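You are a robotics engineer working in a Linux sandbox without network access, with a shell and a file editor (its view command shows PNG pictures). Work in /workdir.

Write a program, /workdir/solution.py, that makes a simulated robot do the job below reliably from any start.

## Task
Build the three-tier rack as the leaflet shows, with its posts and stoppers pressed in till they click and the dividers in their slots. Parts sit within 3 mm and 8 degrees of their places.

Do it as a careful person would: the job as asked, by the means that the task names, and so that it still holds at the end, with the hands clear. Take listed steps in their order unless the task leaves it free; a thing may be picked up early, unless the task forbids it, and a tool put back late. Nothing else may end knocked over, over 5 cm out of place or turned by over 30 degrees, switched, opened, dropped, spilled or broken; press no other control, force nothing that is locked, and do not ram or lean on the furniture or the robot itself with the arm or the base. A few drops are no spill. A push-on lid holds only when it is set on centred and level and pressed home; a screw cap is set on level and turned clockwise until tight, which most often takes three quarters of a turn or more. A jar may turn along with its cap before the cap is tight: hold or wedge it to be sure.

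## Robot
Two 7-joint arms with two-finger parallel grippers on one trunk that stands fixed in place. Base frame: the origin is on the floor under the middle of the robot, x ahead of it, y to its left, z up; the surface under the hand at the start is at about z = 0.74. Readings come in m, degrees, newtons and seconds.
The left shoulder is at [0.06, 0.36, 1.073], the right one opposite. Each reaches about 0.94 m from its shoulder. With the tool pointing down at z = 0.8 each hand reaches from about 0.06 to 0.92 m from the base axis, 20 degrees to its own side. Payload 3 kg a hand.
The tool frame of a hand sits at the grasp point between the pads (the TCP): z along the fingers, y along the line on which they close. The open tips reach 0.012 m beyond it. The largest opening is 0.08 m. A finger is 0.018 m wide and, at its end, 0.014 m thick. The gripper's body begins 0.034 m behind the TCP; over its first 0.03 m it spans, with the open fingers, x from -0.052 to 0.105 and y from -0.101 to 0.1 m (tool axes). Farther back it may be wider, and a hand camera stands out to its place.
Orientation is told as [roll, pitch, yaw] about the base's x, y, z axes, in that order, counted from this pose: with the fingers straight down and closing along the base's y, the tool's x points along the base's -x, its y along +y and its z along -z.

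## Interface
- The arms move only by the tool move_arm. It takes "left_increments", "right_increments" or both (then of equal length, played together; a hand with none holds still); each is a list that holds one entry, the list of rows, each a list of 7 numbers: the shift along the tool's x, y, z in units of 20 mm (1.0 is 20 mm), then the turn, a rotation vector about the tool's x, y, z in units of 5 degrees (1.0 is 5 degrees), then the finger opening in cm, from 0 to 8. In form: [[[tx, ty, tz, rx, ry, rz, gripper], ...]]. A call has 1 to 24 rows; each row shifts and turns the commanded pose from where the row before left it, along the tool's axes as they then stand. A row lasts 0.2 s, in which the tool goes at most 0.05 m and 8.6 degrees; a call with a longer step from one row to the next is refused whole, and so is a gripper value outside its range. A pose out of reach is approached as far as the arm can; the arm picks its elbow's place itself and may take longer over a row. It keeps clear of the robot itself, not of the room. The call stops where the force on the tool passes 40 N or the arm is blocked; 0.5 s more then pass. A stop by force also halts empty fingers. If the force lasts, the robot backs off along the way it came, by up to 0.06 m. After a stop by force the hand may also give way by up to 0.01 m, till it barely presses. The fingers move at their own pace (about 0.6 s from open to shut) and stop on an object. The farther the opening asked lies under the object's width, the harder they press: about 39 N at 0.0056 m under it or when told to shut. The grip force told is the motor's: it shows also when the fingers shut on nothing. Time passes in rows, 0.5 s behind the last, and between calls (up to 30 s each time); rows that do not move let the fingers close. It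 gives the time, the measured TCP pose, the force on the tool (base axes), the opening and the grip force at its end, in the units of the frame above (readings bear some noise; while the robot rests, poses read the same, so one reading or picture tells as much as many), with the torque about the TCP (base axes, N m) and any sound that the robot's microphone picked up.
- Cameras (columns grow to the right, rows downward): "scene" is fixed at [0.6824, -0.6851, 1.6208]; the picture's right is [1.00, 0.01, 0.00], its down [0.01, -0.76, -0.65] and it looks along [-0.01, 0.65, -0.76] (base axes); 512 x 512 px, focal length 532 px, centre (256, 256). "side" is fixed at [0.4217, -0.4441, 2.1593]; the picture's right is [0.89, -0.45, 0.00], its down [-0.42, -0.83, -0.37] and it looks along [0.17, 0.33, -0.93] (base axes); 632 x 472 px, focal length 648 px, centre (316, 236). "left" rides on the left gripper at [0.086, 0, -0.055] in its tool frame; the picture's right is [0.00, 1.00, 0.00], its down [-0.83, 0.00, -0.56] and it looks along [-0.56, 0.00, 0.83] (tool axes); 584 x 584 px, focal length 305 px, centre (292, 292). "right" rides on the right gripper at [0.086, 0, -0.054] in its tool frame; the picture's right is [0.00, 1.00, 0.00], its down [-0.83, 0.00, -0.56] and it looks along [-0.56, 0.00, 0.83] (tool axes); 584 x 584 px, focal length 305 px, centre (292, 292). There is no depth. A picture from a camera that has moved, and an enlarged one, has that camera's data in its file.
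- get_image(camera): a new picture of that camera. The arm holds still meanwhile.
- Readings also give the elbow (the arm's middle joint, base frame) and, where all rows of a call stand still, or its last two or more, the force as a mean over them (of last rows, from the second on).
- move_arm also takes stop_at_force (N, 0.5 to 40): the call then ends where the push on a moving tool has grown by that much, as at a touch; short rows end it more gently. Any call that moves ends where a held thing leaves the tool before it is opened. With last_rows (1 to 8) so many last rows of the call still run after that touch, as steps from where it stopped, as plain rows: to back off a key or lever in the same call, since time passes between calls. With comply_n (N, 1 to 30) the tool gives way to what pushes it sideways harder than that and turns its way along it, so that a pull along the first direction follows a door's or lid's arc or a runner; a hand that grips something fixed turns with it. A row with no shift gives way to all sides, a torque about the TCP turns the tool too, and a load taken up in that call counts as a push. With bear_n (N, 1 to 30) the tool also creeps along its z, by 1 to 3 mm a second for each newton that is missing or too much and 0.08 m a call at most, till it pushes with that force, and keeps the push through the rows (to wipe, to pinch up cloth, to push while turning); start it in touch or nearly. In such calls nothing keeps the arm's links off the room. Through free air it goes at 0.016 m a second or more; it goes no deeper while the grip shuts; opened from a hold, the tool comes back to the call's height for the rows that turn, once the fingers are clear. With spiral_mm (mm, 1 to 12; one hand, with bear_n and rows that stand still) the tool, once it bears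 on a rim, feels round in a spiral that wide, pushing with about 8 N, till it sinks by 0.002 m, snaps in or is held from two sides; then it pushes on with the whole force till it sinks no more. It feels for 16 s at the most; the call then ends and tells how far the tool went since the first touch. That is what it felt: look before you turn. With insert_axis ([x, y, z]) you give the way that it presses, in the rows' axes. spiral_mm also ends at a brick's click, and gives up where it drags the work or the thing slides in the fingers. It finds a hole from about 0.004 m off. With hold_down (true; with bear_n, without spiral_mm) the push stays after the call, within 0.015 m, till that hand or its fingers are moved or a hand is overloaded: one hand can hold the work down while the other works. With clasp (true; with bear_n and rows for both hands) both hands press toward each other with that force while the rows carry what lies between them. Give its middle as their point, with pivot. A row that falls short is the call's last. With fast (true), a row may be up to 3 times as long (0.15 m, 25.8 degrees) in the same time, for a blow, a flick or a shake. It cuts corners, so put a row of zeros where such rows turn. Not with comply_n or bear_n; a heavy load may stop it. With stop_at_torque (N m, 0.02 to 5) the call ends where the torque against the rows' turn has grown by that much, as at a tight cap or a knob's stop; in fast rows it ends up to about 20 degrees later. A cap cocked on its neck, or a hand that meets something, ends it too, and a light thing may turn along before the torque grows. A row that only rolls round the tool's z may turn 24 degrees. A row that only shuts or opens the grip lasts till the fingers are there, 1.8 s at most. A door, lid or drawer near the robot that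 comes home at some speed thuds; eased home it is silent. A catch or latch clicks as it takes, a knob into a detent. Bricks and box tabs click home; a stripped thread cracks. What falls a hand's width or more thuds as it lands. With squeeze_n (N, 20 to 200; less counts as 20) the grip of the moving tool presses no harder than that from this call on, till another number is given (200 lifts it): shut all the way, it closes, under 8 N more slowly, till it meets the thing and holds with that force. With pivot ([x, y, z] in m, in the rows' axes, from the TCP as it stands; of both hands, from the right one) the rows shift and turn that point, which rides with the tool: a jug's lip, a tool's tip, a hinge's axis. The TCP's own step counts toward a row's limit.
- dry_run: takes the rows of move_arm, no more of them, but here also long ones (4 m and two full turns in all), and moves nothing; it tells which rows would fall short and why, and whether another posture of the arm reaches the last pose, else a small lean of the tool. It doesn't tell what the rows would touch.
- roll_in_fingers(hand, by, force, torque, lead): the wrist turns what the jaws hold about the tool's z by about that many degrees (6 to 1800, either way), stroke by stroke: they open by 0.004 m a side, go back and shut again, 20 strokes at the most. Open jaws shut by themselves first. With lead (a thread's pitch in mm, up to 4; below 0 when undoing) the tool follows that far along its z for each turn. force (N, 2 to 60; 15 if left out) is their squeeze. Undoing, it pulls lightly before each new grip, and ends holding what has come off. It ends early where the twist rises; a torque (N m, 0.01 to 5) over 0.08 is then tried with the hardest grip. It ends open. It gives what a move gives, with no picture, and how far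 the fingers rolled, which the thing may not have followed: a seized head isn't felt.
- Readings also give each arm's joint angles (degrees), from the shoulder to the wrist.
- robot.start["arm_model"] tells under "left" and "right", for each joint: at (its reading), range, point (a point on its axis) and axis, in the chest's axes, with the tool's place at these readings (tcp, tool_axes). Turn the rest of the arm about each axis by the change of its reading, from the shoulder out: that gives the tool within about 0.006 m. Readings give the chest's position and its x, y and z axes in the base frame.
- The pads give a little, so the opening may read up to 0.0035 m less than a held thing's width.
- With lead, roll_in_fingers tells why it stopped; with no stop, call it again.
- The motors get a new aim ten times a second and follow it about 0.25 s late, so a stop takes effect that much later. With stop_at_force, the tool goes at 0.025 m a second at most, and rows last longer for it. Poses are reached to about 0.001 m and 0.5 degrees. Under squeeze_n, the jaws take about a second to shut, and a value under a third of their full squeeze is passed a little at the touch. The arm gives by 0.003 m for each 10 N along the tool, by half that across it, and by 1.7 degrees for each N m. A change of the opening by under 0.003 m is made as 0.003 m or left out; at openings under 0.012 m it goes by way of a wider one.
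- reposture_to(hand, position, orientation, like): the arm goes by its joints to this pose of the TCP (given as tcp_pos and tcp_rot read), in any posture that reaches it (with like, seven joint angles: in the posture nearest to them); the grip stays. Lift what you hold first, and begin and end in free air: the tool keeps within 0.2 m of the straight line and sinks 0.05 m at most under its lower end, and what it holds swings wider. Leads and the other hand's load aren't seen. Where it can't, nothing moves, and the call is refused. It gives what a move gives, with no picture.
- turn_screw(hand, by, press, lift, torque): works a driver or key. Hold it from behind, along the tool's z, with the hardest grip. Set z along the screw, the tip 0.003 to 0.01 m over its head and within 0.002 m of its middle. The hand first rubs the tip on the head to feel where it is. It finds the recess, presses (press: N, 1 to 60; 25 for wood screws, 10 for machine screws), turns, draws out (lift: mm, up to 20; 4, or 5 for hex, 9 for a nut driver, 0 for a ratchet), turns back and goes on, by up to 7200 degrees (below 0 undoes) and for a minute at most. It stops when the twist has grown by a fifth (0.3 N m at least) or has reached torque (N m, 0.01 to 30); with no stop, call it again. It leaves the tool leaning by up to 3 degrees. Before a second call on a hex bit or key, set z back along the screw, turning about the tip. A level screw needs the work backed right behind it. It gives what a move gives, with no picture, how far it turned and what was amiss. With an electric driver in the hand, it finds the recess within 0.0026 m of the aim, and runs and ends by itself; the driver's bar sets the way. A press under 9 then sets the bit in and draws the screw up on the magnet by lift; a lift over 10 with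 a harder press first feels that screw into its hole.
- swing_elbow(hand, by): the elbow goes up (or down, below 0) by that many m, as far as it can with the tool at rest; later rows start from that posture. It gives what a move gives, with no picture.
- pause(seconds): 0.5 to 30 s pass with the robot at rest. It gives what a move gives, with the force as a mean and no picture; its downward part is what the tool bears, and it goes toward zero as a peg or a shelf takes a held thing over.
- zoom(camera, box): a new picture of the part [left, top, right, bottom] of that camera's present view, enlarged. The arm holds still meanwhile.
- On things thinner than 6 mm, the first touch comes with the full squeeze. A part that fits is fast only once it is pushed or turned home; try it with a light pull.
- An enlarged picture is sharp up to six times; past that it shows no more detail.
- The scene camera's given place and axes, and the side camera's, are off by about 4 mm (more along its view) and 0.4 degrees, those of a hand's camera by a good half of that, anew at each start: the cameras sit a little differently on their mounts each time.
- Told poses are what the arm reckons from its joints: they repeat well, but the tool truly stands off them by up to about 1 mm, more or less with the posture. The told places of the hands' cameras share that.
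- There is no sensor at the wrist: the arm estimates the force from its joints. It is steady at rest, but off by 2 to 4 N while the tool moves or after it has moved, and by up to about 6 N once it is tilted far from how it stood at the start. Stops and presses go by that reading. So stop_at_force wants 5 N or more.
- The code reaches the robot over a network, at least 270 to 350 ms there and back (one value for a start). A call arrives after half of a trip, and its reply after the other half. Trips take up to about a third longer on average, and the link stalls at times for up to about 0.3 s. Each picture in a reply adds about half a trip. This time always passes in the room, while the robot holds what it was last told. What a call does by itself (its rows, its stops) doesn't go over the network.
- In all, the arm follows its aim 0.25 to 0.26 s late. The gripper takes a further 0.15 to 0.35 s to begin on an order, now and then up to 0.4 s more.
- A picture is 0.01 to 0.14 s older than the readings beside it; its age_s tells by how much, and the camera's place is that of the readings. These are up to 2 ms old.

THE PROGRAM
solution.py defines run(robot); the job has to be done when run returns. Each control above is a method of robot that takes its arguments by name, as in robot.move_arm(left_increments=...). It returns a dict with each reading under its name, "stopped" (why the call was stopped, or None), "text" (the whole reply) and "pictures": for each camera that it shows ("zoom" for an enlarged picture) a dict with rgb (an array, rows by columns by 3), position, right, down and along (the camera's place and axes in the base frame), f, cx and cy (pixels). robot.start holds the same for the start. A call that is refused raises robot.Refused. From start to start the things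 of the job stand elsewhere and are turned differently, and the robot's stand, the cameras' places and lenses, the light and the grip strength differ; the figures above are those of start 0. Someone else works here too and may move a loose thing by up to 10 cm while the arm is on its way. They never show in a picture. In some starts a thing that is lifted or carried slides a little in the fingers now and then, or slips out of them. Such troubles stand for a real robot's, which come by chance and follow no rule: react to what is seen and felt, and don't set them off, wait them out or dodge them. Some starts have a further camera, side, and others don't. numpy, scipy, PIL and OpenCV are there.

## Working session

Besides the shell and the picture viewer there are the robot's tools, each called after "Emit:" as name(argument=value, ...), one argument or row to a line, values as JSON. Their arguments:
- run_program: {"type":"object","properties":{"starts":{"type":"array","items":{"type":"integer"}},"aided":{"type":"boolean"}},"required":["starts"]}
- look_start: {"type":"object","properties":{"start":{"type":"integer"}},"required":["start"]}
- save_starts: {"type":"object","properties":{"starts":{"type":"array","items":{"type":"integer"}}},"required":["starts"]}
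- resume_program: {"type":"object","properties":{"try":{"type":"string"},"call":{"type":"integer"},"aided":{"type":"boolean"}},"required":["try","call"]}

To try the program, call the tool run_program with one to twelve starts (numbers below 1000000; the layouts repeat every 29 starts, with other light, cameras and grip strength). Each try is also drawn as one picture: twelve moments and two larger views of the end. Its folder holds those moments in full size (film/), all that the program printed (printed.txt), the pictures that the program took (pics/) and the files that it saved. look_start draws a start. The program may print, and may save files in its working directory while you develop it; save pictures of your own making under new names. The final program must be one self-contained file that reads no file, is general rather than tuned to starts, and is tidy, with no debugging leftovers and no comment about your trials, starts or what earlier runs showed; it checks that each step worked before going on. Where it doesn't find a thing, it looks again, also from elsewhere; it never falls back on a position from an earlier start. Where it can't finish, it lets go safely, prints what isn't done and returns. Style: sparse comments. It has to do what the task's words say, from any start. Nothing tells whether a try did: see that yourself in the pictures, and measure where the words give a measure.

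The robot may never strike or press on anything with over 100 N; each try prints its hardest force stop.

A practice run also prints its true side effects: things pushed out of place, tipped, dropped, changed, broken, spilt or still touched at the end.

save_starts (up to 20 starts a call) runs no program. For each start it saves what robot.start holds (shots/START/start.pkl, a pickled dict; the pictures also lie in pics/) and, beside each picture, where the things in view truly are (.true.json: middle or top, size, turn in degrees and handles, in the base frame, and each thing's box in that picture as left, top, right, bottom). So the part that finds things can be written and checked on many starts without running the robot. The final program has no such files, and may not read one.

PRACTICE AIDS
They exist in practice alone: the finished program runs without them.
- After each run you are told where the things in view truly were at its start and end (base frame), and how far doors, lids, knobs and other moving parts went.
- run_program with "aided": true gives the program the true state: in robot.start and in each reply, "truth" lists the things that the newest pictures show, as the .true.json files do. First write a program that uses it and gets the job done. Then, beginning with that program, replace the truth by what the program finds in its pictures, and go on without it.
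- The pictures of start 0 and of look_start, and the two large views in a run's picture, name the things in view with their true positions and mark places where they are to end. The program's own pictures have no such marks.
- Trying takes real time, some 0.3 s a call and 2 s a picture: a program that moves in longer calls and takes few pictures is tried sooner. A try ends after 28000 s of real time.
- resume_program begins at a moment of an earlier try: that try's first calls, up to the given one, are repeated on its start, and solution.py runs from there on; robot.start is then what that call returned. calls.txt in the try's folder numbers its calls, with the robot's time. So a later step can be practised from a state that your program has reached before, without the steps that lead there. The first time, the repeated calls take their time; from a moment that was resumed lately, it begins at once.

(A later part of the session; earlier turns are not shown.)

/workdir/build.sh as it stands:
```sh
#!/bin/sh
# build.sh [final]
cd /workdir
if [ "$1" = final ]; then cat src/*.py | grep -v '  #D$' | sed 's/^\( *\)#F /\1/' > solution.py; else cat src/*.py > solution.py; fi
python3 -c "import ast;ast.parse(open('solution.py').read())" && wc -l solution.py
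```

View /workdir/runs/049_start254/film.png

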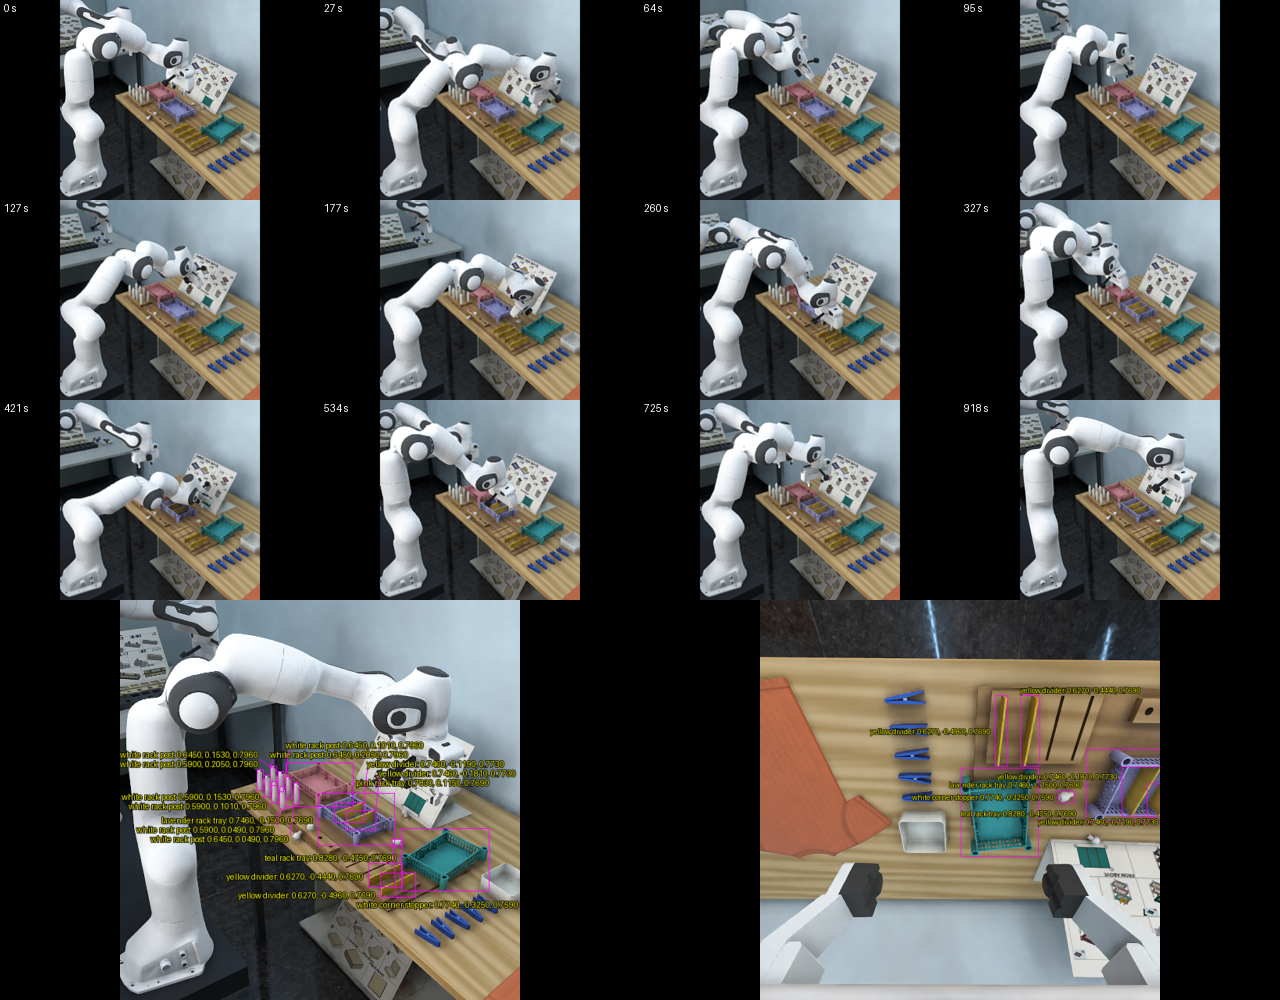

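```bash
cd /workdir && grep -v '  #D$' src/40_arm.py
```

```text
BALLS = MM * np.array([(0, -35, -5, 32), (0, 35, -5, 32), (0, -70, -70, 48), (0, 0, -70, 55), (0, 70, -70, 48),
                       (85, 0, -72, 38), (0, 0, -140, 80), (0, 0, -210, 70)])
FOREARM = np.array([(along / 5, 0) for along in range(6)] + [(0, 0.08), (0.25, 0.065)])
Posture = namedtuple('Posture', 'stretch roll bend twist wrist hinge elbow')


class Trouble(Exception):
    """A step went wrong and may be tried again."""


def frames(stances):
    """A stance is x, y, z, yaw, roll and pitch, which tips the hand about its closing axis."""
    stances = np.atleast_2d(stances)
    (cy, cr, cp), (sy, sr, sp), zero = np.cos(stances[:, 3:].T * DEG), np.sin(stances[:, 3:].T * DEG), 0 * stances[:, 0]
    return np.array([[sy * sr * sp - cy * cp, -sy * cr, -cy * sp - sy * sr * cp, stances[:, 0]],
                     [-sy * cp - cy * sr * sp, cy * cr, cy * sr * cp - sy * sp, stances[:, 1]],
                     [cr * sp, sr, -cr * cp, stances[:, 2]], [zero, zero, zero, zero + 1]]).transpose(2, 0, 1)


def stance_of(tool, yaw):
    angles = Rotation.from_matrix(tool[..., :3, :3] @ DOWN).as_euler('ZXY', degrees=True)
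    angles[..., 0] = yaw + wrap(angles[..., 0] - yaw)
    return np.concatenate([tool[..., :3, 3], angles], -1)


def raised(stance, height):
    return stance + np.array([0, 0, height, 0, 0, 0])


def paced(path, step, turn=7.5):
    """Even steps along a path of stances."""
    path = np.asarray(path)
    moves = np.diff(path, axis=0)
    spans = np.maximum(np.linalg.norm(moves[:, :3], axis=1) / step, np.abs(moves[:, 3:]).sum(1) / turn)
    clock = np.concatenate([[0], np.cumsum(spans + 1e-9)])
    ticks = np.linspace(0, clock[-1], int(np.ceil(clock[-1])) + 1)
    return np.column_stack([np.interp(ticks, clock, values) for values in path.T])


def rows_along(path, opening):
    tools = frames(path)
    steps = np.linalg.inv(tools[:-1]) @ tools[1:]
    turns = Rotation.from_matrix(steps[:, :3, :3]).as_rotvec(degrees=True)
    return np.column_stack([steps[:, :3, 3] / 0.02, turns / 5, np.full(len(steps), opening * 100)]).tolist()


class Arm:
    def __init__(self, robot, side):
        start = robot.start
        self.robot, self.side, self.sign = robot, side, 1 if side == 'left' else -1
        self.chest = pose(start['chest position'], np.transpose(start['chest axes']))
        self.model = {key: np.array(value) for key, value in start['arm_model'][side].items()}
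        self.shoulder = apply(self.chest, self.model['point'][0])
        self.other = self.held = self.hold = self.origin = self.dropped = None
        self.read(start)
        self.stance = stance_of(self.tool, self.sign * self.joints[6] + heading(self.tool[:3, 3] - self.shoulder))
        self.opening, self.clearance = 0.08, 0.02
        self.parked = np.array([0.6, 0.57 * self.sign, 1.11, 0, 0, 0])
        self.clicked = False
        self.lens = start['pictures'][side]
        self.eye = Eye(self.lens)
        self.mount = inverse(self.tool) @ camera_pose(self.lens)

    def read(self, reply):
        turn = Rotation.from_euler('xyz', reply[f'{self.side}_tcp_rot'], degrees=True).as_matrix() @ DOWN
        self.tool = pose(reply[f'{self.side}_tcp_pos'], turn)
        self.joints = np.array(reply[f'{self.side}_joint angles'])
        self.force = np.array(reply[f'{self.side}_force'])
        self.width = reply[f'{self.side}_grip_width']
        if self.held:
            self.held.pose = self.tool @ self.hold

    def follow(self, path, **options):
        """Plays a path that begins at the present stance. Gives the reason if it was stopped."""
        rows = rows_along(path, self.opening)
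        for first in range(0, len(rows), 24):
            try:
                reply = self.robot.move_arm(**{f'{self.side}_increments': [rows[first:first + 24]]}, **options)
            except self.robot.Refused as refusal:
                raise Trouble(f'a move was refused: {refusal}') from None
            self.read(reply)
            self.other.read(reply)
            self.clicked |= any(word in reply['text'] for word in ('snap', 'click'))
            aim = path[min(first + 24, len(rows))]
            # The joints move in small steps, so only a part of a small error is taken up.
            share = 1 if reply['stopped'] or self.miss(aim) > 2.5 * MM else 0.35
            self.stance = aim + share * (stance_of(self.tool, aim[3]) - aim)
            self.check_grip('left the tool' in (reply['stopped'] or ''))
            self.other.check_grip()
            if reply['stopped']:
                return reply['stopped']
        return None

    def check_grip(self, gone=False):
        if self.held and (gone and not self.clicked or self.width < 1.2 * MM):
            self.dropped, self.held = self.held, None
            raise Trouble(f'the {self.dropped} slipped out')
        if self.held and self.held.kind == 'post' and self.held.upright and self.width < 0.012:
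            slid = SHAPES['post'][1].points[:, 2].max() - apply(inverse(self.hold), fingers(0)[0].points)[:, 2].min()
            if slid > 0.008:
                self.hold = self.hold @ pose(-slid * UP)
                raise Trouble(f'the {self.held} has slid down to its pin')

    def line(self, goal, step=0.02, **options):
        return self.follow(paced([self.stance, goal], step), **options)

    def go(self, path):
        stopped = self.follow(path)
        if stopped:
            raise Trouble(f'the {self.side} arm was stopped: {stopped}')

    def miss(self, goal):
        error = stance_of(self.tool, goal[3]) - goal
        return np.linalg.norm(error[:3]) + 0.06 * DEG * np.linalg.norm(error[3:])

    def settle(self, goal):
        for _ in range(3):
            self.go(paced([self.stance, goal], 0.012))
            if self.miss(goal) < 1.7 * MM:
                return
        if self.miss(goal) > 4 * MM:
            raise Trouble(f'the {self.side} arm falls short')

    def lower(self, depth, force, step):
        return self.line(raised(self.stance, -depth), step, stop_at_force=force)

    def lift(self, height, step=0.01):
        self.go(paced([self.stance, raised(self.stance, height)], step))

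    def press(self):
        """Pushes down harder and harder till something clicks."""
        deepest = self.stance[2] - PEG - 0.004
        for force in (16, 24, 30, 35):
            if not self.clicked and self.stance[2] > deepest:
                self.lower(0.004 + force * 0.6 * MM, force, 0.0012)

    def ease(self):
        """Takes the push off what the hand has set down."""
        for _ in range(3):
            if self.force[2] > 6:
                self.line(raised(self.stance, (self.force[2] - 3) * 0.35 * MM))

    def grip(self, opening):
        self.opening = opening
        # A stop by force halts the fingers, so the order is then given again.
        for _ in range(2):
            if not self.follow(np.array([self.stance, self.stance])):
                return

    def take(self, thing, clearance):
        """Notes how a thing is held, and the opening that lets it go."""
        self.held, self.hold, self.clearance, self.clicked = thing, inverse(self.tool) @ thing.pose, clearance, False

    def release(self, opening):
        self.held = None
        self.grip(opening)

    def linkage(self, joints):
        """The tool's pose in the chest's axes at these joint angles, and how it moves with each of them."""
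        frame, axes = np.eye(4), []
        for angle, point, axis in zip(joints - self.model['at'], self.model['point'], self.model['axis']):
            axes.append((apply(frame, point), frame[:3, :3] @ axis))
            turn = spin(unit(axis) * angle * DEG)
            frame = frame @ pose(point - turn @ point, turn)
        tool = frame @ pose(self.model['tcp'], self.model['tool_axes'].T)
        return tool, np.array([[*np.cross(axis, tool[:3, 3] - point), *(0.15 * axis)] for point, axis in axes]).T

    def offset(self, joints, goal):
        """How far a pose in the chest's axes is from the tool's at these joint angles, and the joints' effects."""
        tool, rates = self.linkage(joints)
        turn = Rotation.from_matrix(goal[:3, :3] @ tool[:3, :3].T).as_rotvec()
        return np.concatenate([goal[:3, 3] - tool[:3, 3], 0.15 * turn]), rates

    def solved(self, joints, goal, free=1):
        """The joint angles that reach a pose by the least motion, as the arm itself would."""
        for _ in range(3):
            error, rates = self.offset(joints, goal)
            rates = rates * free
            step = np.linalg.solve(rates.T @ rates + 1e-5 * np.eye(7), rates.T @ error) / DEG
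            joints = joints + np.clip(step, -10, 10)
        return joints

    def reposture(self, stance, like):
        orientation = Rotation.from_matrix(frames(stance)[0, :3, :3] @ DOWN).as_euler('xyz', degrees=True)
        try:
            reply = self.robot.reposture_to(hand=self.side, position=stance[:3].tolist(),
                                            orientation=orientation.tolist(), like=list(map(float, like)))
        except self.robot.Refused:
            return False
        self.read(reply)
        self.stance = stance if self.miss(stance) < 5 * MM else self.unwound(stance_of(self.tool, 0.0))
        self.check_grip()
        return True

    def raise_elbow(self, slack):
        """Brings the elbow back on top, where the plans expect it. The tool may stray by the slack meanwhile."""
        if abs(self.joints[2]) < 14:
            return
        kept, joints, postures = self.linkage(self.joints)[0], self.joints, []
        free, (low, high) = np.arange(7) != 2, self.model['range'].T

        def stray(angles):
            return np.linalg.norm(self.offset(angles, kept)[0])

        for twist in np.linspace(joints[2], 0, int(abs(joints[2]) / 3) + 1)[1:]:
            joints = self.solved(np.where(free, joints, twist), kept, free)
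            if stray(joints) < 2 * MM and (joints > low + 6).all() and (joints < high - 6).all():
                postures.append(joints)
        while postures and abs(self.joints[2] - postures[-1][2]) > 8:
            near = [k for k, like in enumerate(postures) if stray((self.joints + like) / 2) < slack]
            if not near or not self.reposture(self.stance, postures[near[-1]]):
                return
            postures = postures[near[-1] + 1:]

    def glide(self, path):
        """Follows a path through free air, with a halt wherever the elbow would drift too far."""
        first, joints = 0, self.joints
        for k, tool in enumerate(inverse(self.chest) @ frames(path)):
            joints = self.solved(joints, tool)
            if abs(joints[2]) > 45 and first + 2 < k < len(path) - 2:
                self.go(np.vstack([self.stance, path[first + 1:k + 1]]))
                self.raise_elbow(0.012)
                first, joints = k, self.joints
        self.go(np.vstack([self.stance, path[first + 1:]]))

    def untangle(self):
        """Goes by the joints to the parking place if the arm has wound itself into another posture."""
        if abs(self.joints[2]) > 70 or abs(self.joints[4]) > 130 or self.joints[5] < -10:
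            self.follow(paced([self.stance, raised(self.stance, max(1.2 - self.stance[2], 0.01))], 0.02))
            for height in (0.1, 0.2, 0.3):
                if self.reposture(raised(self.parked, height), (-20, 5, 0, 100, 0, 75, -20)):
                    return

    def shot(self, about=None, size=None):
        """A picture from the hand camera, enlarged to show this size about a point if one is given."""
        if about is None:
            picture = self.robot.get_image(camera=self.side)['pictures'][self.side]
        else:
            x, y, depth = apply(inverse(self.tool @ self.mount), about)
            f, centre = self.lens['f'], np.array([self.lens['cx'], self.lens['cy']])
            half = int(np.clip(size / 2 * f / max(depth, 0.05), 50, centre.min() - 1))
            middle = np.clip(centre + f * np.array([x, y]) / max(depth, 0.05), half, 2 * centre - half).astype(int)
            box = [*(middle - half).tolist(), *(middle + half).tolist()]
            picture = self.robot.zoom(camera=self.side, box=box)['pictures']['zoom']
        return Shot(picture, self.eye, [(self.tool, fingers(self.width) + PALM),
                                        (self.other.tool, fingers(self.other.width) + PALM + WRIST)])

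    def posture(self, stances):
        """The arm's postures with the elbow on top."""
        stances = np.atleast_2d(stances)
        tools = frames(stances)
        pointing = tools[:, :3, 2]
        flange = tools[:, :3, 3] - 0.207 * pointing
        offset = square(flange - self.shoulder, pointing)
        stretch = np.linalg.norm(flange - 0.088 * offset - self.shoulder, axis=1)
        roll, bend = 0, 180
        for _ in range(5):
            wrist = flange - 0.088 * offset
            span = np.linalg.norm(wrist - self.shoulder, axis=1, keepdims=True)
            line = (wrist - self.shoulder) / span
            up = square(UP, line)
            along = np.minimum((span ** 2 + 0.3266 ** 2 - 0.3928 ** 2) / (2 * span), 0.3266)
            elbow = self.shoulder + along * line + np.sqrt(np.maximum(0.3266 ** 2 - along ** 2, 0)) * up
            forearm = unit(wrist - elbow)
            forearm = 0.978 * forearm - 0.21 * square(up, forearm)
            offset = square(forearm, pointing)
            hinge = np.cross(offset, pointing)
            roll = np.maximum(roll, between(hinge, np.cross(up, line)))
            bend = np.minimum(bend, between(forearm, pointing))
        twist = np.arctan2(-(offset * tools[:, :3, 1]).sum(1), -(offset * tools[:, :3, 0]).sum(1)) / DEG
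        wound = stances[:, 3] - heading(stances[:, :3] - self.shoulder)
        return Posture(stretch, roll, bend, self.sign * (wound + wrap(twist - wound)), wrist, hinge, elbow)

    def unwound(self, stances):
        """The same poses with the yaw counted within the wrist's range."""
        middle = heading(stances[..., :3] - self.shoulder) - 45 * self.sign
        return np.concatenate([stances[..., :3], (middle + wrap(stances[..., 3] - middle))[..., None],
                               stances[..., 4:]], -1)

    def strain(self, stances, rise=0.0):
        """How awkward each stance is, infinite where it is out of reach."""
        stances = np.atleast_2d(stances)
        stretch, roll, bend, twist, *_ = self.posture(stances)
        cramp = np.maximum(0.44 - stretch, 0) / 0.05
        stretch = np.maximum(stretch, self.posture(raised(stances, rise)).stretch - 0.004)
        cost = ((np.maximum(stretch - 0.64, 0) / 0.06) ** 2 + 2 * ramp(stretch, 0.7, 0.717) + cramp ** 2
                + 1.5 * (np.maximum(25 - bend, 0) / 18) ** 2 + (np.maximum(roll - 75, 0) / 40) ** 2
                + 0.5 * (stances[:, 5] / 45) ** 2 + 0.5 * ((twist + 30) / 160) ** 2)
        possible = (stretch < 0.717) & (bend > 11) & (roll < 115) & (np.abs(twist + 45) < 155)
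        return np.where(possible & (np.abs(stances[:, 5]) < 100), cost, np.inf)

    def aimed(self, point, yaw, pitch, distance, gaze=34):
        """The stance that shows a point at this angle from the fingers' direction."""
        stance = np.array([0, 0, 0, yaw, 0, pitch], float)
        stance[:3] = point - apply(frames(stance)[0], self.mount[:3, 3] + distance * spin([0, -gaze * DEG, 0]) @ UP)
        return stance

    def bulk(self, stances):
        """Balls that cover the arm and what it holds."""
        balls = BALLS
        if self.held:
            cloud = apply(self.hold, CLOUDS[self.held.kind])
            balls = np.vstack([balls, np.pad(cloud[::len(cloud) // 30], ((0, 0), (0, 1)), constant_values=0.02)])
        hand = np.vstack([apply(tool, balls[:, :3]) for tool in frames(stances)])
        forearm = self.forearm(stances).reshape(-1, 3)
        radii = np.tile(balls[:, 3], len(hand) // len(balls))
        return np.vstack([hand, forearm]), np.concatenate([radii, np.full(len(forearm), 0.075)])

    def gap(self, stances):
        """How far these stances keep from the other arm."""
        (mine, my_radii), (its, its_radii) = self.bulk(stances), self.other.bulk(self.other.stance)
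        return (np.linalg.norm(mine[:, None] - its, axis=2) - my_radii[:, None] - its_radii).min()

    def hides(self, points, cameras):
        """Which of these cameras the hand's body keeps from seeing all of the points."""
        back, hidden = inverse(self.tool), np.zeros(len(cameras), bool)
        for point, solid in itertools.product(apply(back, points), PALM + WRIST):
            hidden |= np.isfinite(solid.entry(point, unit(apply(back, cameras) - point)))
        return hidden

    def forearm(self, stances):
        """Points along the forearm and on the plate at its inner side."""
        wrist, hinge, elbow = (value[:, None] for value in self.posture(stances)[4:])
        return wrist + FOREARM[:, :1] * (elbow - wrist) - self.sign * FOREARM[:, 1:] * hinge
```

```bash
cd /workdir && ./build.sh && grep -n -i "refus" runs/049_start251/calls.txt | cut -c1-250 | head; n=$(grep -n -i "refus" runs/049_start251/calls.txt | head -1 | cut -d: -f1); echo $n; sed -n "$((n-14)),$((n+25))p" runs/049_start251/calls.txt | cut -c1-220; sed -n 1,84p src/60_job.py | grep -v '  #D$'
```

```text
2495 solution.py



PEGS = [flat(x, y, TRAY_HEIGHT - PEG) for x, y in SOCKETS]
SEATS = {'divider': [flat(x, 0, 0.004, 90) for x in SLOTS], 'post': PEGS, 'stopper': PEGS, 'tray': [flat(0, 0, TIER)]}
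STEPS = [('divider', 'lavender'), ('post', 'lavender'), ('tray', 'lavender'), ('post', 'pink'), ('tray', 'pink'),
         ('divider', 'teal'), ('stopper', 'teal')]
DEPTH = {'divider': 0.036, 'post': PEG, 'stopper': PEG, 'tray': 0.012}
WIDTH = {'divider': (0.002, 0.007), 'post': (0.014, 0.021), 'stopper': (0.014, 0.046), 'tray': (0.0012, 0.008)}
# How a part may have tipped (degrees) and slid down (mm) in the fingers.
SLIPS = {'divider': [(0, 0), (0, 10), (0, 18)], 'post': [(0, 0), (-22, 0), (22, 0), (0, 14)], 'tray': [(0, 0), (0, 12)],
         'stopper': [(0, 0), (-22, 0), (22, 0), (0, 5), (-45, 0), (45, 0), (-22, 5), (22, 5)]}
VIEWS = [(0, -15), (90, 0), (170, 25)]
PECKS = MM * np.array([(0, 0), (0, 1), (0, -1), (0, 0), (1.5, 0), (-1.5, 0),
                       (0, 0), (3.5, 0), (-3.5, 0), (0, 2), (0, -2)])


class GiveUp(Exception):
    """The job cannot be finished."""


class Worker:
    """Moves the arms about the bench, and takes, sets down and fits single parts."""

    def __init__(self, robot):
        self.arms = self.left, self.right = Arm(robot, 'left'), Arm(robot, 'right')
        self.left.other, self.right.other = self.right, self.left
        self.bench = Bench()

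    def room(self, without=None):
        gone = [part for thing in (without, self.left.held, self.right.held) if thing
                for part in self.bench.stack(thing)]
        return Room(self.bench, [thing for thing in self.bench.things if thing not in gone])

    @staticmethod
    def way(arm, goal, room):
        """The stances up and across to above the goal, and those down to it."""
        level = arm.held is not None and arm.held.kind == 'tray'
        legs = room.route(arm, arm.stance, goal, hand_cloud(arm.opening, arm.held, arm.hold), level)
        parts = [legs[:-1], legs[-1:]] if len(legs) > 1 and legs[-1][0, 2] > goal[2] + 0.04 else [legs]
        return [sweep(part, 0.03 if arm.held else 0.045) for part in parts]

    @staticmethod
    def fly(arm, way):
        arm.glide(way[0])
        arm.raise_elbow(0.1 if arm.miss(arm.parked) < 0.02 and not arm.held else 0.008)
        for path in way[1:]:
            arm.go(np.vstack([arm.stance, path[1:]]))

    def park(self, arm):
        arm.untangle()
        if arm.miss(arm.parked) > 0.02:
            self.fly(arm, self.way(arm, arm.parked, self.room()))

    def travel(self, arm, goal):
        arm.untangle()
        way = self.way(arm, goal, self.room())
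        if arm.gap(np.vstack(way)) < 0.02:
            self.park(arm.other)
        self.fly(arm, way)
        if arm.miss(goal) > 0.01:
            raise Trouble(f'the {arm.side} arm falls short')

    def look(self, arm, point, turn, pitch, distance=0.27):
        room, cloud = self.room(), hand_cloud(0.08)
        stance = arm.aimed(point, -arm.sign * turn, pitch, distance, 22)
        stance[2] = max(stance[2], 0.94)
        for _ in range(100):
            stretch, roll, bend = (value[0] for value in arm.posture(stance)[:3])
            if not 0.38 < stretch < 0.685:
                stance[:2] += 0.005 * np.sign(0.5 - stretch) * unit(stance[:2] - arm.shoulder[:2])
            elif bend < 14 or roll > 100:
                stance[5] *= 0.9
            elif (room.sunk(room.wide, apply(frames(stance)[0], cloud)) > -LIFT
                  or room.sunk(room.broad, arm.forearm(stance)[0]) > -0.08):
                stance[2] += 0.01
        arm.opening = 0.08
        self.travel(arm, stance)
        return arm.shot()

    def look_round(self, x, y):
        arm = min((arm for arm in self.arms if not arm.held), key=lambda arm: abs(y - arm.shoulder[1]))
        height = max(self.room().top[cell_of(np.array([x, y]))], BOARD)
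        return [self.look(arm, (x, y, height), *view) for view in VIEWS]
sed: invalid option -- '1'
Usage: sed [OPTION]... {script-only-if-no-other-script} [input-file]...

  -n, --quiet, --silent
                 suppress automatic printing of pattern space
      --debug
                 annotate program execution
  -e script, --expression=script
                 add the script to the commands to be executed
  -f script-file, --file=script-file
                 add the contents of script-file to the commands to be executed
  --follow-symlinks
                 follow symlinks when processing in place
  -i[SUFFIX], --in-place[=SUFFIX]
                 edit files in place (makes backup if SUFFIX supplied)
  -l N, --line-length=N
                 specify the desired line-wrap length for the 'l' command
  --posix
                 disable all GNU extensions.
  -E, -r, --regexp-extended
                 use extended regular expressions in the script
                 (for portability use POSIX -E).
  -s, --separate
                 consider files as separate rather than as a single,
                 continuous long stream.
      --sandbox
                 operate in sandbox mode (disable e/r/w commands).
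  -u, --unbuffered
                 load minimal amounts of data from the input files and flush
                 the output buffers more often
  -z, --null-data
                 separate lines by NUL characters
      --help     display this help and exit
      --version  output version information and exit

If no -e, --expression, -f, or --file option is given, then the first
non-option argument is taken as the sed script to interpret.  All
remaining arguments are names of input files; if no input files are
specified, then the standard input is read.

GNU sed home page: <https://www.gnu.org/software/sed/>.
General help using GNU software: <https://www.gnu.org/gethelp/>.
```

Emit:
run_program(
  starts=[254],
)

```text
start 254: the program ran to its end; ended at 850 s after 291 calls; force stops 0; side effects: none; picture: runs/050_start254/film.png
truly, at the start (base frame, m): lavender rack tray middle [0.745, -0.15, 0.769], turned -90.0 degrees; pink rack tray middle [0.783, 0.115, 0.769], turned -90.0 degrees; teal rack tray middle [0.828, -0.475, 0.769], turned -172.0 degrees; yellow divider middle [0.627, -0.34, 0.769], turned -90.0 degrees; yellow divider middle [0.627, -0.392, 0.769], turned -90.0 degrees; yellow divider middle [0.627, -0.444, 0.769], turned -90.0 degrees; yellow divider middle [0.627, -0.496, 0.769], turned -90.0 degrees; white rack post middle [0.59, 0.205, 0.796], turned 180.0 degrees; white rack post middle [0.59, 0.153, 0.796], turned 180.0 degrees; white rack post middle [0.59, 0.101, 0.796], turned 180.0 degrees; white rack post middle [0.59, 0.049, 0.796], turned 180.0 degrees; white rack post middle [0.645, 0.205, 0.796], turned 180.0 degrees; white rack post middle [0.645, 0.153, 0.796], turned 180.0 degrees; white rack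 post middle [0.645, 0.101, 0.796], turned 180.0 degrees; white rack post middle [0.645, 0.049, 0.796], turned 180.0 degrees; white corner stopper middle [0.894, -0.142, 0.75], turned -30.0 degrees
truly, at the end (base frame, m): lavender rack tray middle [0.747, -0.15, 0.769], turned -90.0 degrees; pink rack tray middle [0.783, 0.115, 0.769], turned -90.0 degrees; teal rack tray middle [0.828, -0.475, 0.769], turned -172.0 degrees; yellow divider middle [0.747, -0.181, 0.773], turned -90.0 degrees; yellow divider middle [0.746, -0.119, 0.773], turned -90.0 degrees; yellow divider middle [0.627, -0.444, 0.769], turned -90.0 degrees; yellow divider middle [0.627, -0.496, 0.769], turned -90.0 degrees; white rack post middle [0.59, 0.205, 0.796], turned 180.0 degrees; white rack post middle [0.59, 0.153, 0.796], turned 180.0 degrees; white rack post middle [0.59, 0.101, 0.796], turned 180.0 degrees; white rack post middle [0.59, 0.049, 0.796], turned 180.0 degrees; white rack post middle [0.645, 0.205, 0.796], turned 180.0 degrees; white rack post middle [0.645, 0.153, 0.796], turned 180.0 degrees; white rack post middle [0.645, 0.101, 0.796], turned 180.0 degrees; white rack post middle [0.645, 0.049, 0.796], turned 180.0 degrees; white corner stopper middle [0.59, -0.215, 0.776], turned -140.0 degrees
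Trying again, as the white stopper does not lie as it seemed.
Trying again, as the white stopper does not lie as it seemed.
Trying again, as the white stopper does not lie as it seemed.
Trying again, as the white stopper does not lie as it seemed.
Trying again, as the white stopper does not lie as it seemed.
Trying again, as the white stopper does not lie as it seemed.
Trying again, as the white stopper does not lie as it seemed.
Trying again, as the white stopper does not lie as it seemed.
Trying again, as the white stopper does not lie as it seemed.
Trying again, as the white stopper does not lie as it seemed.
The rack is not finished, as the white stopper does not lie as it seemed. Still missing: a post on the lavender tray, a tray on the lavender tray, a post on the pink tray, a tray on the pink tray, a divider on the teal tray, a stopper on the teal tray.
```

```bash
cd /workdir && grep -v '^      t' runs/050_start254/log.txt | grep -v picture | cut -c1-190 | head -150
```

```text
bench {'tray': 3, 'post': 8, 'divider': 4, 'stopper': 4} kit [ 0.5905 -0.15  ] leaflet [ 0.938  -0.1073] doubts 3
    lavender tray [ 0.7453 -0.1499  0.7692] lean 0 head 90.0
    pink tray [0.7831 0.1151 0.7692] lean 0 head 90.0
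    teal tray [ 0.8285 -0.4748  0.7685] lean 0 head 8.5
    white stopper [ 0.5903 -0.1213  0.7732] lean 0 head 78.1
    white stopper [ 0.5433 -0.1116  0.7518] lean 104 head 19.9
    white stopper [ 0.9235 -0.1996  0.7525] lean 90 head -128.0
    white stopper [ 0.8881 -0.1421  0.7522] lean 86 head 3.6
site 0.48 [] 0.48 [ 0.7453 -0.1499]
relay stopper 543 [2.2, 2.2, 2.2, 2.2, 2.3, 2.3, 2.5, 2.6] 10.9
pick white stopper at [ 0.8881 -0.1421  0.7522] right cost 10.85 (0.8881 -0.1421 0.7573 183.6 0.0 22.0)
   confirm white stopper 0.89 moved [0.4, 0.4, 0.4] lean 72 turn -0.6
   grip (0.8885 -0.1417 0.7577 183.0 0.0 22.0) 0.033 cost 11.76
   aim (0.5843 -0.2085 0.7814 130.0 0.0 39.9) 6.8
   confirm white stopper 0.88 moved [0.7, -0.4, -0.5] lean 88 turn -0.2
relay stopper 338 [2.0, 2.0, 2.1, 2.1, 2.1, 2.1, 2.4, 2.4] 16.1
pick white stopper at [ 0.9235 -0.1996  0.7525] right cost 16.10 (0.9190 -0.2037 0.7580 187.0 0.0 30.0)
   confirm white stopper 0.86 moved [0.8, 0.1, 0.6] lean 71 turn 10.0
TROUBLE the white stopper does not lie as it seemed 
site 0.48 [2] 2.48 [ 0.7453 -0.1499]
make way 83 0
STEP divider lavender [ 0.7454 -0.1809  0.7532]
pick yellow divider at [ 0.6274 -0.3398  0.769 ] right cost 0.06 (0.6274 -0.3398 0.7810 -0.0 -0.0 0.0)
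   confirm yellow divider 0.91 moved [-0.9, 0.5, -0.0] lean 0 turn 0.1
   grip (0.6265 -0.3393 0.7810 0.1 -0.0 0.0) 0.020 cost 0.09
   aim (0.7453 -0.1809 0.7854 0.0 0.0 -0.0) 0.0
   watch 272 cost 2.23 (0.7442 0.0166 0.9239 -90.0 0.0 -36.0)
   inspect [('yellow divider', 237, 0.92), ('lavender tray', 656, 0.98)] held [-0.9, -0.0, -0.1, 0.1, 0.3, 0.0] tier [0.8, 0.3, -0.0, -0.0, -0.0, 0.0] drift [0.1, 0.8, -0.5, 0.1, 0.1, 0.0] [
   down to 0.0 mm, aside [1.2, 0.3]
   seated yellow divider 227 0.98 [-0.2, 0.1, 0.3, 0.4, 0.2, -0.0]
STEP divider lavender [ 0.745  -0.1181  0.7532]
pick yellow divider at [ 0.6275 -0.3918  0.7689] right cost 0.07 (0.6275 -0.3918 0.7809 -0.1 -0.0 -0.0)
   confirm yellow divider 0.91 moved [-0.4, 0.4, -0.1] lean 0 turn 0.2
   grip (0.6271 -0.3914 0.7809 0.1 -0.0 -0.0) 0.020 cost 0.09
   aim (0.7450 -0.1181 0.7850 0.1 0.0 -0.0) 0.1
   watch 272 cost 2.23 (0.7438 0.0794 0.9239 -90.0 0.0 -36.0)
   inspect [('yellow divider', 180, 0.98), ('lavender tray', 601, 0.92)] held [-0.2, -0.0, -0.5, 0.0, 0.3, 0.1] tier [0.2, -0.8, -0.0, 0.0, -0.0, 0.2] drift [-0.1, 0.7, -0.3, -0.0, 0.1, -0.2
   down to 0.4 mm, aside [1.6, 0.5]
   seated yellow divider 164 0.99 [-0.3, -0.4, -0.1, -0.2, 0.3, 0.1]
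   confirm lavender tray 0.89 moved [0.9, 0.1, 0.4] lean 0 turn -0.1
   confirm pink tray 0.76 moved [-0.2, 0.2, 0.5] lean 0 turn -0.0
   confirm teal tray 0.86 moved [-0.1, 0.4, -0.2] lean 0 turn -0.0
   confirm yellow divider 0.87 moved [-0.0, 0.4, -0.8] lean 0 turn 0.0
   confirm yellow divider 0.92 moved [-0.2, 0.7, -0.6] lean 0 turn -0.1
   confirm white post 0.81 moved [-0.0, 0.1, 0.1] lean 0 turn -0.0
   confirm white post 0.91 moved [0.0, 0.2, 0.2] lean 0 turn -0.0
   confirm white post 0.83 moved [0.0, -0.0, 0.0] lean 0 turn 0.0
   confirm white post 0.87 moved [-0.1, 0.1, 0.1] lean 0 turn -0.0
   confirm white post 0.84 moved [-0.0, 0.1, 0.0] lean 0 turn 0.0
   confirm white post 0.89 moved [0.1, 0.1, 0.1] lean 0 turn 0.0
   confirm white post 0.92 moved [-0.1, 0.2, 0.3] lean 0 turn -0.0
   confirm white post 0.92 moved [-0.2, 0.1, 0.1] lean 0 turn -0.0
   confirm white stopper 0.91 moved [-0.1, 0.6, 0.4] lean 0 turn 0.0
   confirm white stopper 0.75 moved [0.1, 0.2, 0.4] lean 106 turn -1.0
   confirm white stopper 0.59 moved [-1.2, -0.1, 0.8] lean 87 turn -9.3
   confirm white stopper 0.91 moved [0.1, 0.6, 0.1] lean 91 turn -0.2
relay stopper 558 [1.9, 1.9, 2.0, 2.0, 2.0, 2.1, 2.4, 2.4] 16.2
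pick white stopper at [ 0.9231 -0.1995  0.7539] right cost 16.24 (0.9186 -0.2037 0.7592 187.7 0.0 30.0)
   confirm white stopper 0.88 moved [1.3, 0.1, -0.3] lean 71 turn 9.3
TROUBLE the white stopper does not lie as it seemed 
   confirm lavender tray 0.91 moved [0.0, 0.1, 0.1] lean 0 turn 0.0
   confirm pink tray 0.78 moved [-0.3, 0.2, 0.2] lean 0 turn 0.0
   confirm teal tray 0.82 moved [0.1, 0.1, 0.0] lean 0 turn -0.0
   confirm yellow divider 0.81 moved [-0.0, -0.1, 0.6] lean 0 turn 0.1
   confirm yellow divider 0.88 moved [-0.4, -0.1, 0.3] lean 0 turn 0.1
   confirm white post 0.80 moved [-0.2, 0.2, 0.3] lean 0 turn 0.0
   confirm white post 0.92 moved [-0.1, 0.1, 0.3] lean 0 turn 0.0
   confirm white post 0.86 moved [-0.2, 0.3, 0.2] lean 0 turn 0.0
   confirm white post 0.89 moved [-0.1, 0.2, 0.3] lean 0 turn -0.0
   confirm white post 0.86 moved [-0.2, 0.3, 0.2] lean 0 turn 0.0
   confirm white post 0.90 moved [-0.2, 0.1, 0.2] lean 0 turn -0.0
   confirm white post 0.91 moved [0.0, 0.2, 0.1] lean 0 turn 0.0
   confirm white post 0.91 moved [0.0, 0.3, 0.2] lean 0 turn -0.0
   confirm white stopper 0.90 moved [0.0, 0.1, 0.1] lean 0 turn 0.0
   confirm white stopper 0.72 moved [-0.1, 0.0, 0.2] lean 104 turn 0.9
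   confirm white stopper 0.60 moved [-2.2, 0.3, 2.2] lean 76 turn -3.8
   confirm white stopper 0.92 moved [-0.1, 0.1, 0.0] lean 91 turn 0.1
relay stopper 744 [1.9, 1.9, 2.0, 2.0, 2.0, 2.1, 2.4, 2.4] 18.7
pick white stopper at [ 0.9222 -0.1992  0.7558] right cost 18.68 (0.9181 -0.2037 0.7624 193.2 0.0 38.0)
   confirm white stopper 0.87 moved [2.2, -0.5, -1.6] lean 70 turn 3.7
TROUBLE the white stopper does not lie as it seemed 
   confirm lavender tray 0.90 moved [-0.1, -0.1, -0.0] lean 0 turn 0.0
   confirm pink tray 0.78 moved [0.0, -0.2, 0.0] lean 0 turn -0.0
   confirm teal tray 0.79 moved [0.1, -0.2, -0.1] lean 0 turn 0.0
   confirm yellow divider 0.82 moved [0.1, -0.0, -0.2] lean 0 turn -0.2
   confirm yellow divider 0.87 moved [0.1, -0.1, -0.2] lean 0 turn 0.0
   confirm white post 0.82 moved [0.2, -0.2, 0.0] lean 0 turn 0.0
   confirm white post 0.91 moved [-0.0, -0.2, -0.0] lean 0 turn -0.0
   confirm white post 0.84 moved [0.2, -0.3, -0.1] lean 0 turn 0.0
   confirm white post 0.87 moved [-0.1, -0.3, 0.1] lean 0 turn -0.0
   confirm white post 0.81 moved [0.3, -0.3, -0.0] lean 0 turn 0.0
   confirm white post 0.91 moved [0.0, -0.3, 0.0] lean 0 turn 0.0
   confirm white post 0.92 moved [-0.1, -0.2, 0.1] lean 0 turn 0.0
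   confirm white post 0.91 moved [-0.1, -0.4, -0.0] lean 0 turn -0.0
   confirm white stopper 0.91 moved [-0.2, -0.2, 0.1] lean 0 turn 0.0
   confirm white stopper 0.75 moved [0.1, 0.0, 0.1] lean 104 turn -0.1
   confirm white stopper 0.63 moved [-2.6, 0.3, 1.9] lean 75 turn -2.7
   confirm white stopper 0.92 moved [0.1, -0.1, -0.0] lean 91 turn -0.3
relay stopper 744 [1.9, 1.9, 2.0, 2.0, 2.0, 2.1, 2.4, 2.4] 18.7
pick white stopper at [ 0.9218 -0.1994  0.7561] right cost 18.69 (0.9178 -0.2040 0.7624 194.3 0.0 38.0)
   confirm white stopper 0.88 moved [2.6, -0.0, -1.9] lean 71 turn 2.8
TROUBLE the white stopper does not lie as it seemed 
   confirm lavender tray 0.91 moved [0.1, 0.0, -0.1] lean 0 turn -0.0
   confirm pink tray 0.77 moved [0.1, 0.0, -0.1] lean 0 turn 0.1
   confirm teal tray 0.80 moved [0.1, 0.1, -0.1] lean 0 turn -0.0
   confirm yellow divider 0.78 moved [-0.0, 0.0, -0.0] lean 0 turn 0.2
   confirm yellow divider 0.88 moved [0.1, 0.1, 0.1] lean 0 turn -0.1
   confirm white post 0.81 moved [-0.1, -0.1, -0.0] lean 0 turn 0.0
   confirm white post 0.91 moved [0.2, -0.0, -0.0] lean 0 turn 0.0
   confirm white post 0.82 moved [0.1, -0.0, 0.1] lean 0 turn 0.0
   confirm white post 0.87 moved [0.2, -0.0, -0.1] lean 0 turn 0.0
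   confirm white post 0.86 moved [-0.1, -0.1, -0.0] lean 0 turn 0.0
   confirm white post 0.89 moved [0.2, 0.0, 0.0] lean 0 turn 0.0
   confirm white post 0.93 moved [0.1, 0.1, -0.1] lean 0 turn 0.0
   confirm white post 0.91 moved [0.1, 0.1, -0.0] lean 0 turn -0.0
   confirm white stopper 0.91 moved [0.2, 0.1, -0.1] lean 0 turn 0.0
   confirm white stopper 0.76 moved [0.0, -0.0, -0.3] lean 106 turn 0.0
   confirm white stopper 0.64 moved [-2.0, -0.1, 2.2] lean 77 turn -6.0
   confirm white stopper 0.92 moved [-0.1, 0.0, -0.1] lean 91 turn -0.0
   confirm lavender tray 0.89 moved [0.0, -0.1, 0.1] lean 0 turn 0.0
   confirm pink tray 0.78 moved [0.1, 0.1, 0.0] lean 0 turn -0.0
   confirm teal tray 0.87 moved [-0.1, 0.1, 0.0] lean 0 turn 0.0
   confirm yellow divider 0.83 moved [-0.0, -0.0, 0.3] lean 0 turn -0.0
   confirm yellow divider 0.91 moved [0.2, -0.1, 0.1] lean 0 turn 0.0
   confirm white post 0.81 moved [0.1, 0.2, -0.1] lean 0 turn 0.0
   confirm white post 0.90 moved [-0.1, 0.2, -0.1] lean 0 turn -0.0
   confirm white post 0.86 moved [-0.1, 0.1, -0.2] lean 0 turn -0.0
   confirm white post 0.89 moved [-0.0, 0.2, -0.2] lean 0 turn 0.0
   confirm white post 0.85 moved [0.0, 0.1, -0.1] lean 0 turn 0.0
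   confirm white post 0.87 moved [0.0, 0.2, -0.0] lean 0 turn 0.0
   confirm white post 0.92 moved [-0.0, -0.1, -0.1] lean 0 turn -0.0
   confirm white post 0.93 moved [-0.0, -0.1, -0.0] lean 0 turn 0.0
   confirm white stopper 0.92 moved [-0.1, -0.0, 0.1] lean 0 turn 0.0
   confirm white stopper 0.73 moved [0.1, 0.1, 0.3] lean 105 turn -0.3
   confirm white stopper 0.66 moved [0.4, -0.1, -2.1] lean 87 turn -2.9
   confirm white stopper 0.90 moved [0.2, 0.1, -0.2] lean 91 turn 0.2
relay stopper 558 [1.9, 1.9, 2.0, 2.0, 2.0, 2.1, 2.4, 2.4] 16.2
pick white stopper at [ 0.9228 -0.1996  0.7543] right cost 16.19 (0.9183 -0.2038 0.7596 188.2 0.0 30.0)
   confirm white stopper 0.88 moved [1.6, 0.1, -0.6] lean 71 turn 8.9
TROUBLE the white stopper does not lie as it seemed 
   confirm lavender tray 0.90 moved [-0.0, 0.0, 0.0] lean 0 turn -0.0
   confirm pink tray 0.77 moved [-0.2, -0.1, 0.2] lean 0 turn 0.0
   confirm teal tray 0.81 moved [-0.1, -0.3, 0.0] lean 0 turn -0.0
   confirm yellow divider 0.81 moved [-0.1, -0.1, -0.2] lean 0 turn -0.1
   confirm yellow divider 0.89 moved [-0.3, -0.0, -0.2] lean 0 turn -0.0
   confirm white post 0.82 moved [0.0, -0.0, 0.2] lean 0 turn -0.0
   confirm white post 0.91 moved [-0.0, -0.1, 0.2] lean 0 turn -0.0
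   confirm white post 0.82 moved [0.1, 0.1, 0.2] lean 0 turn -0.0
   confirm white post 0.88 moved [-0.0, -0.0, 0.3] lean 0 turn 0.0
   confirm white post 0.84 moved [0.0, 0.1, 0.3] lean 0 turn 0.0
```

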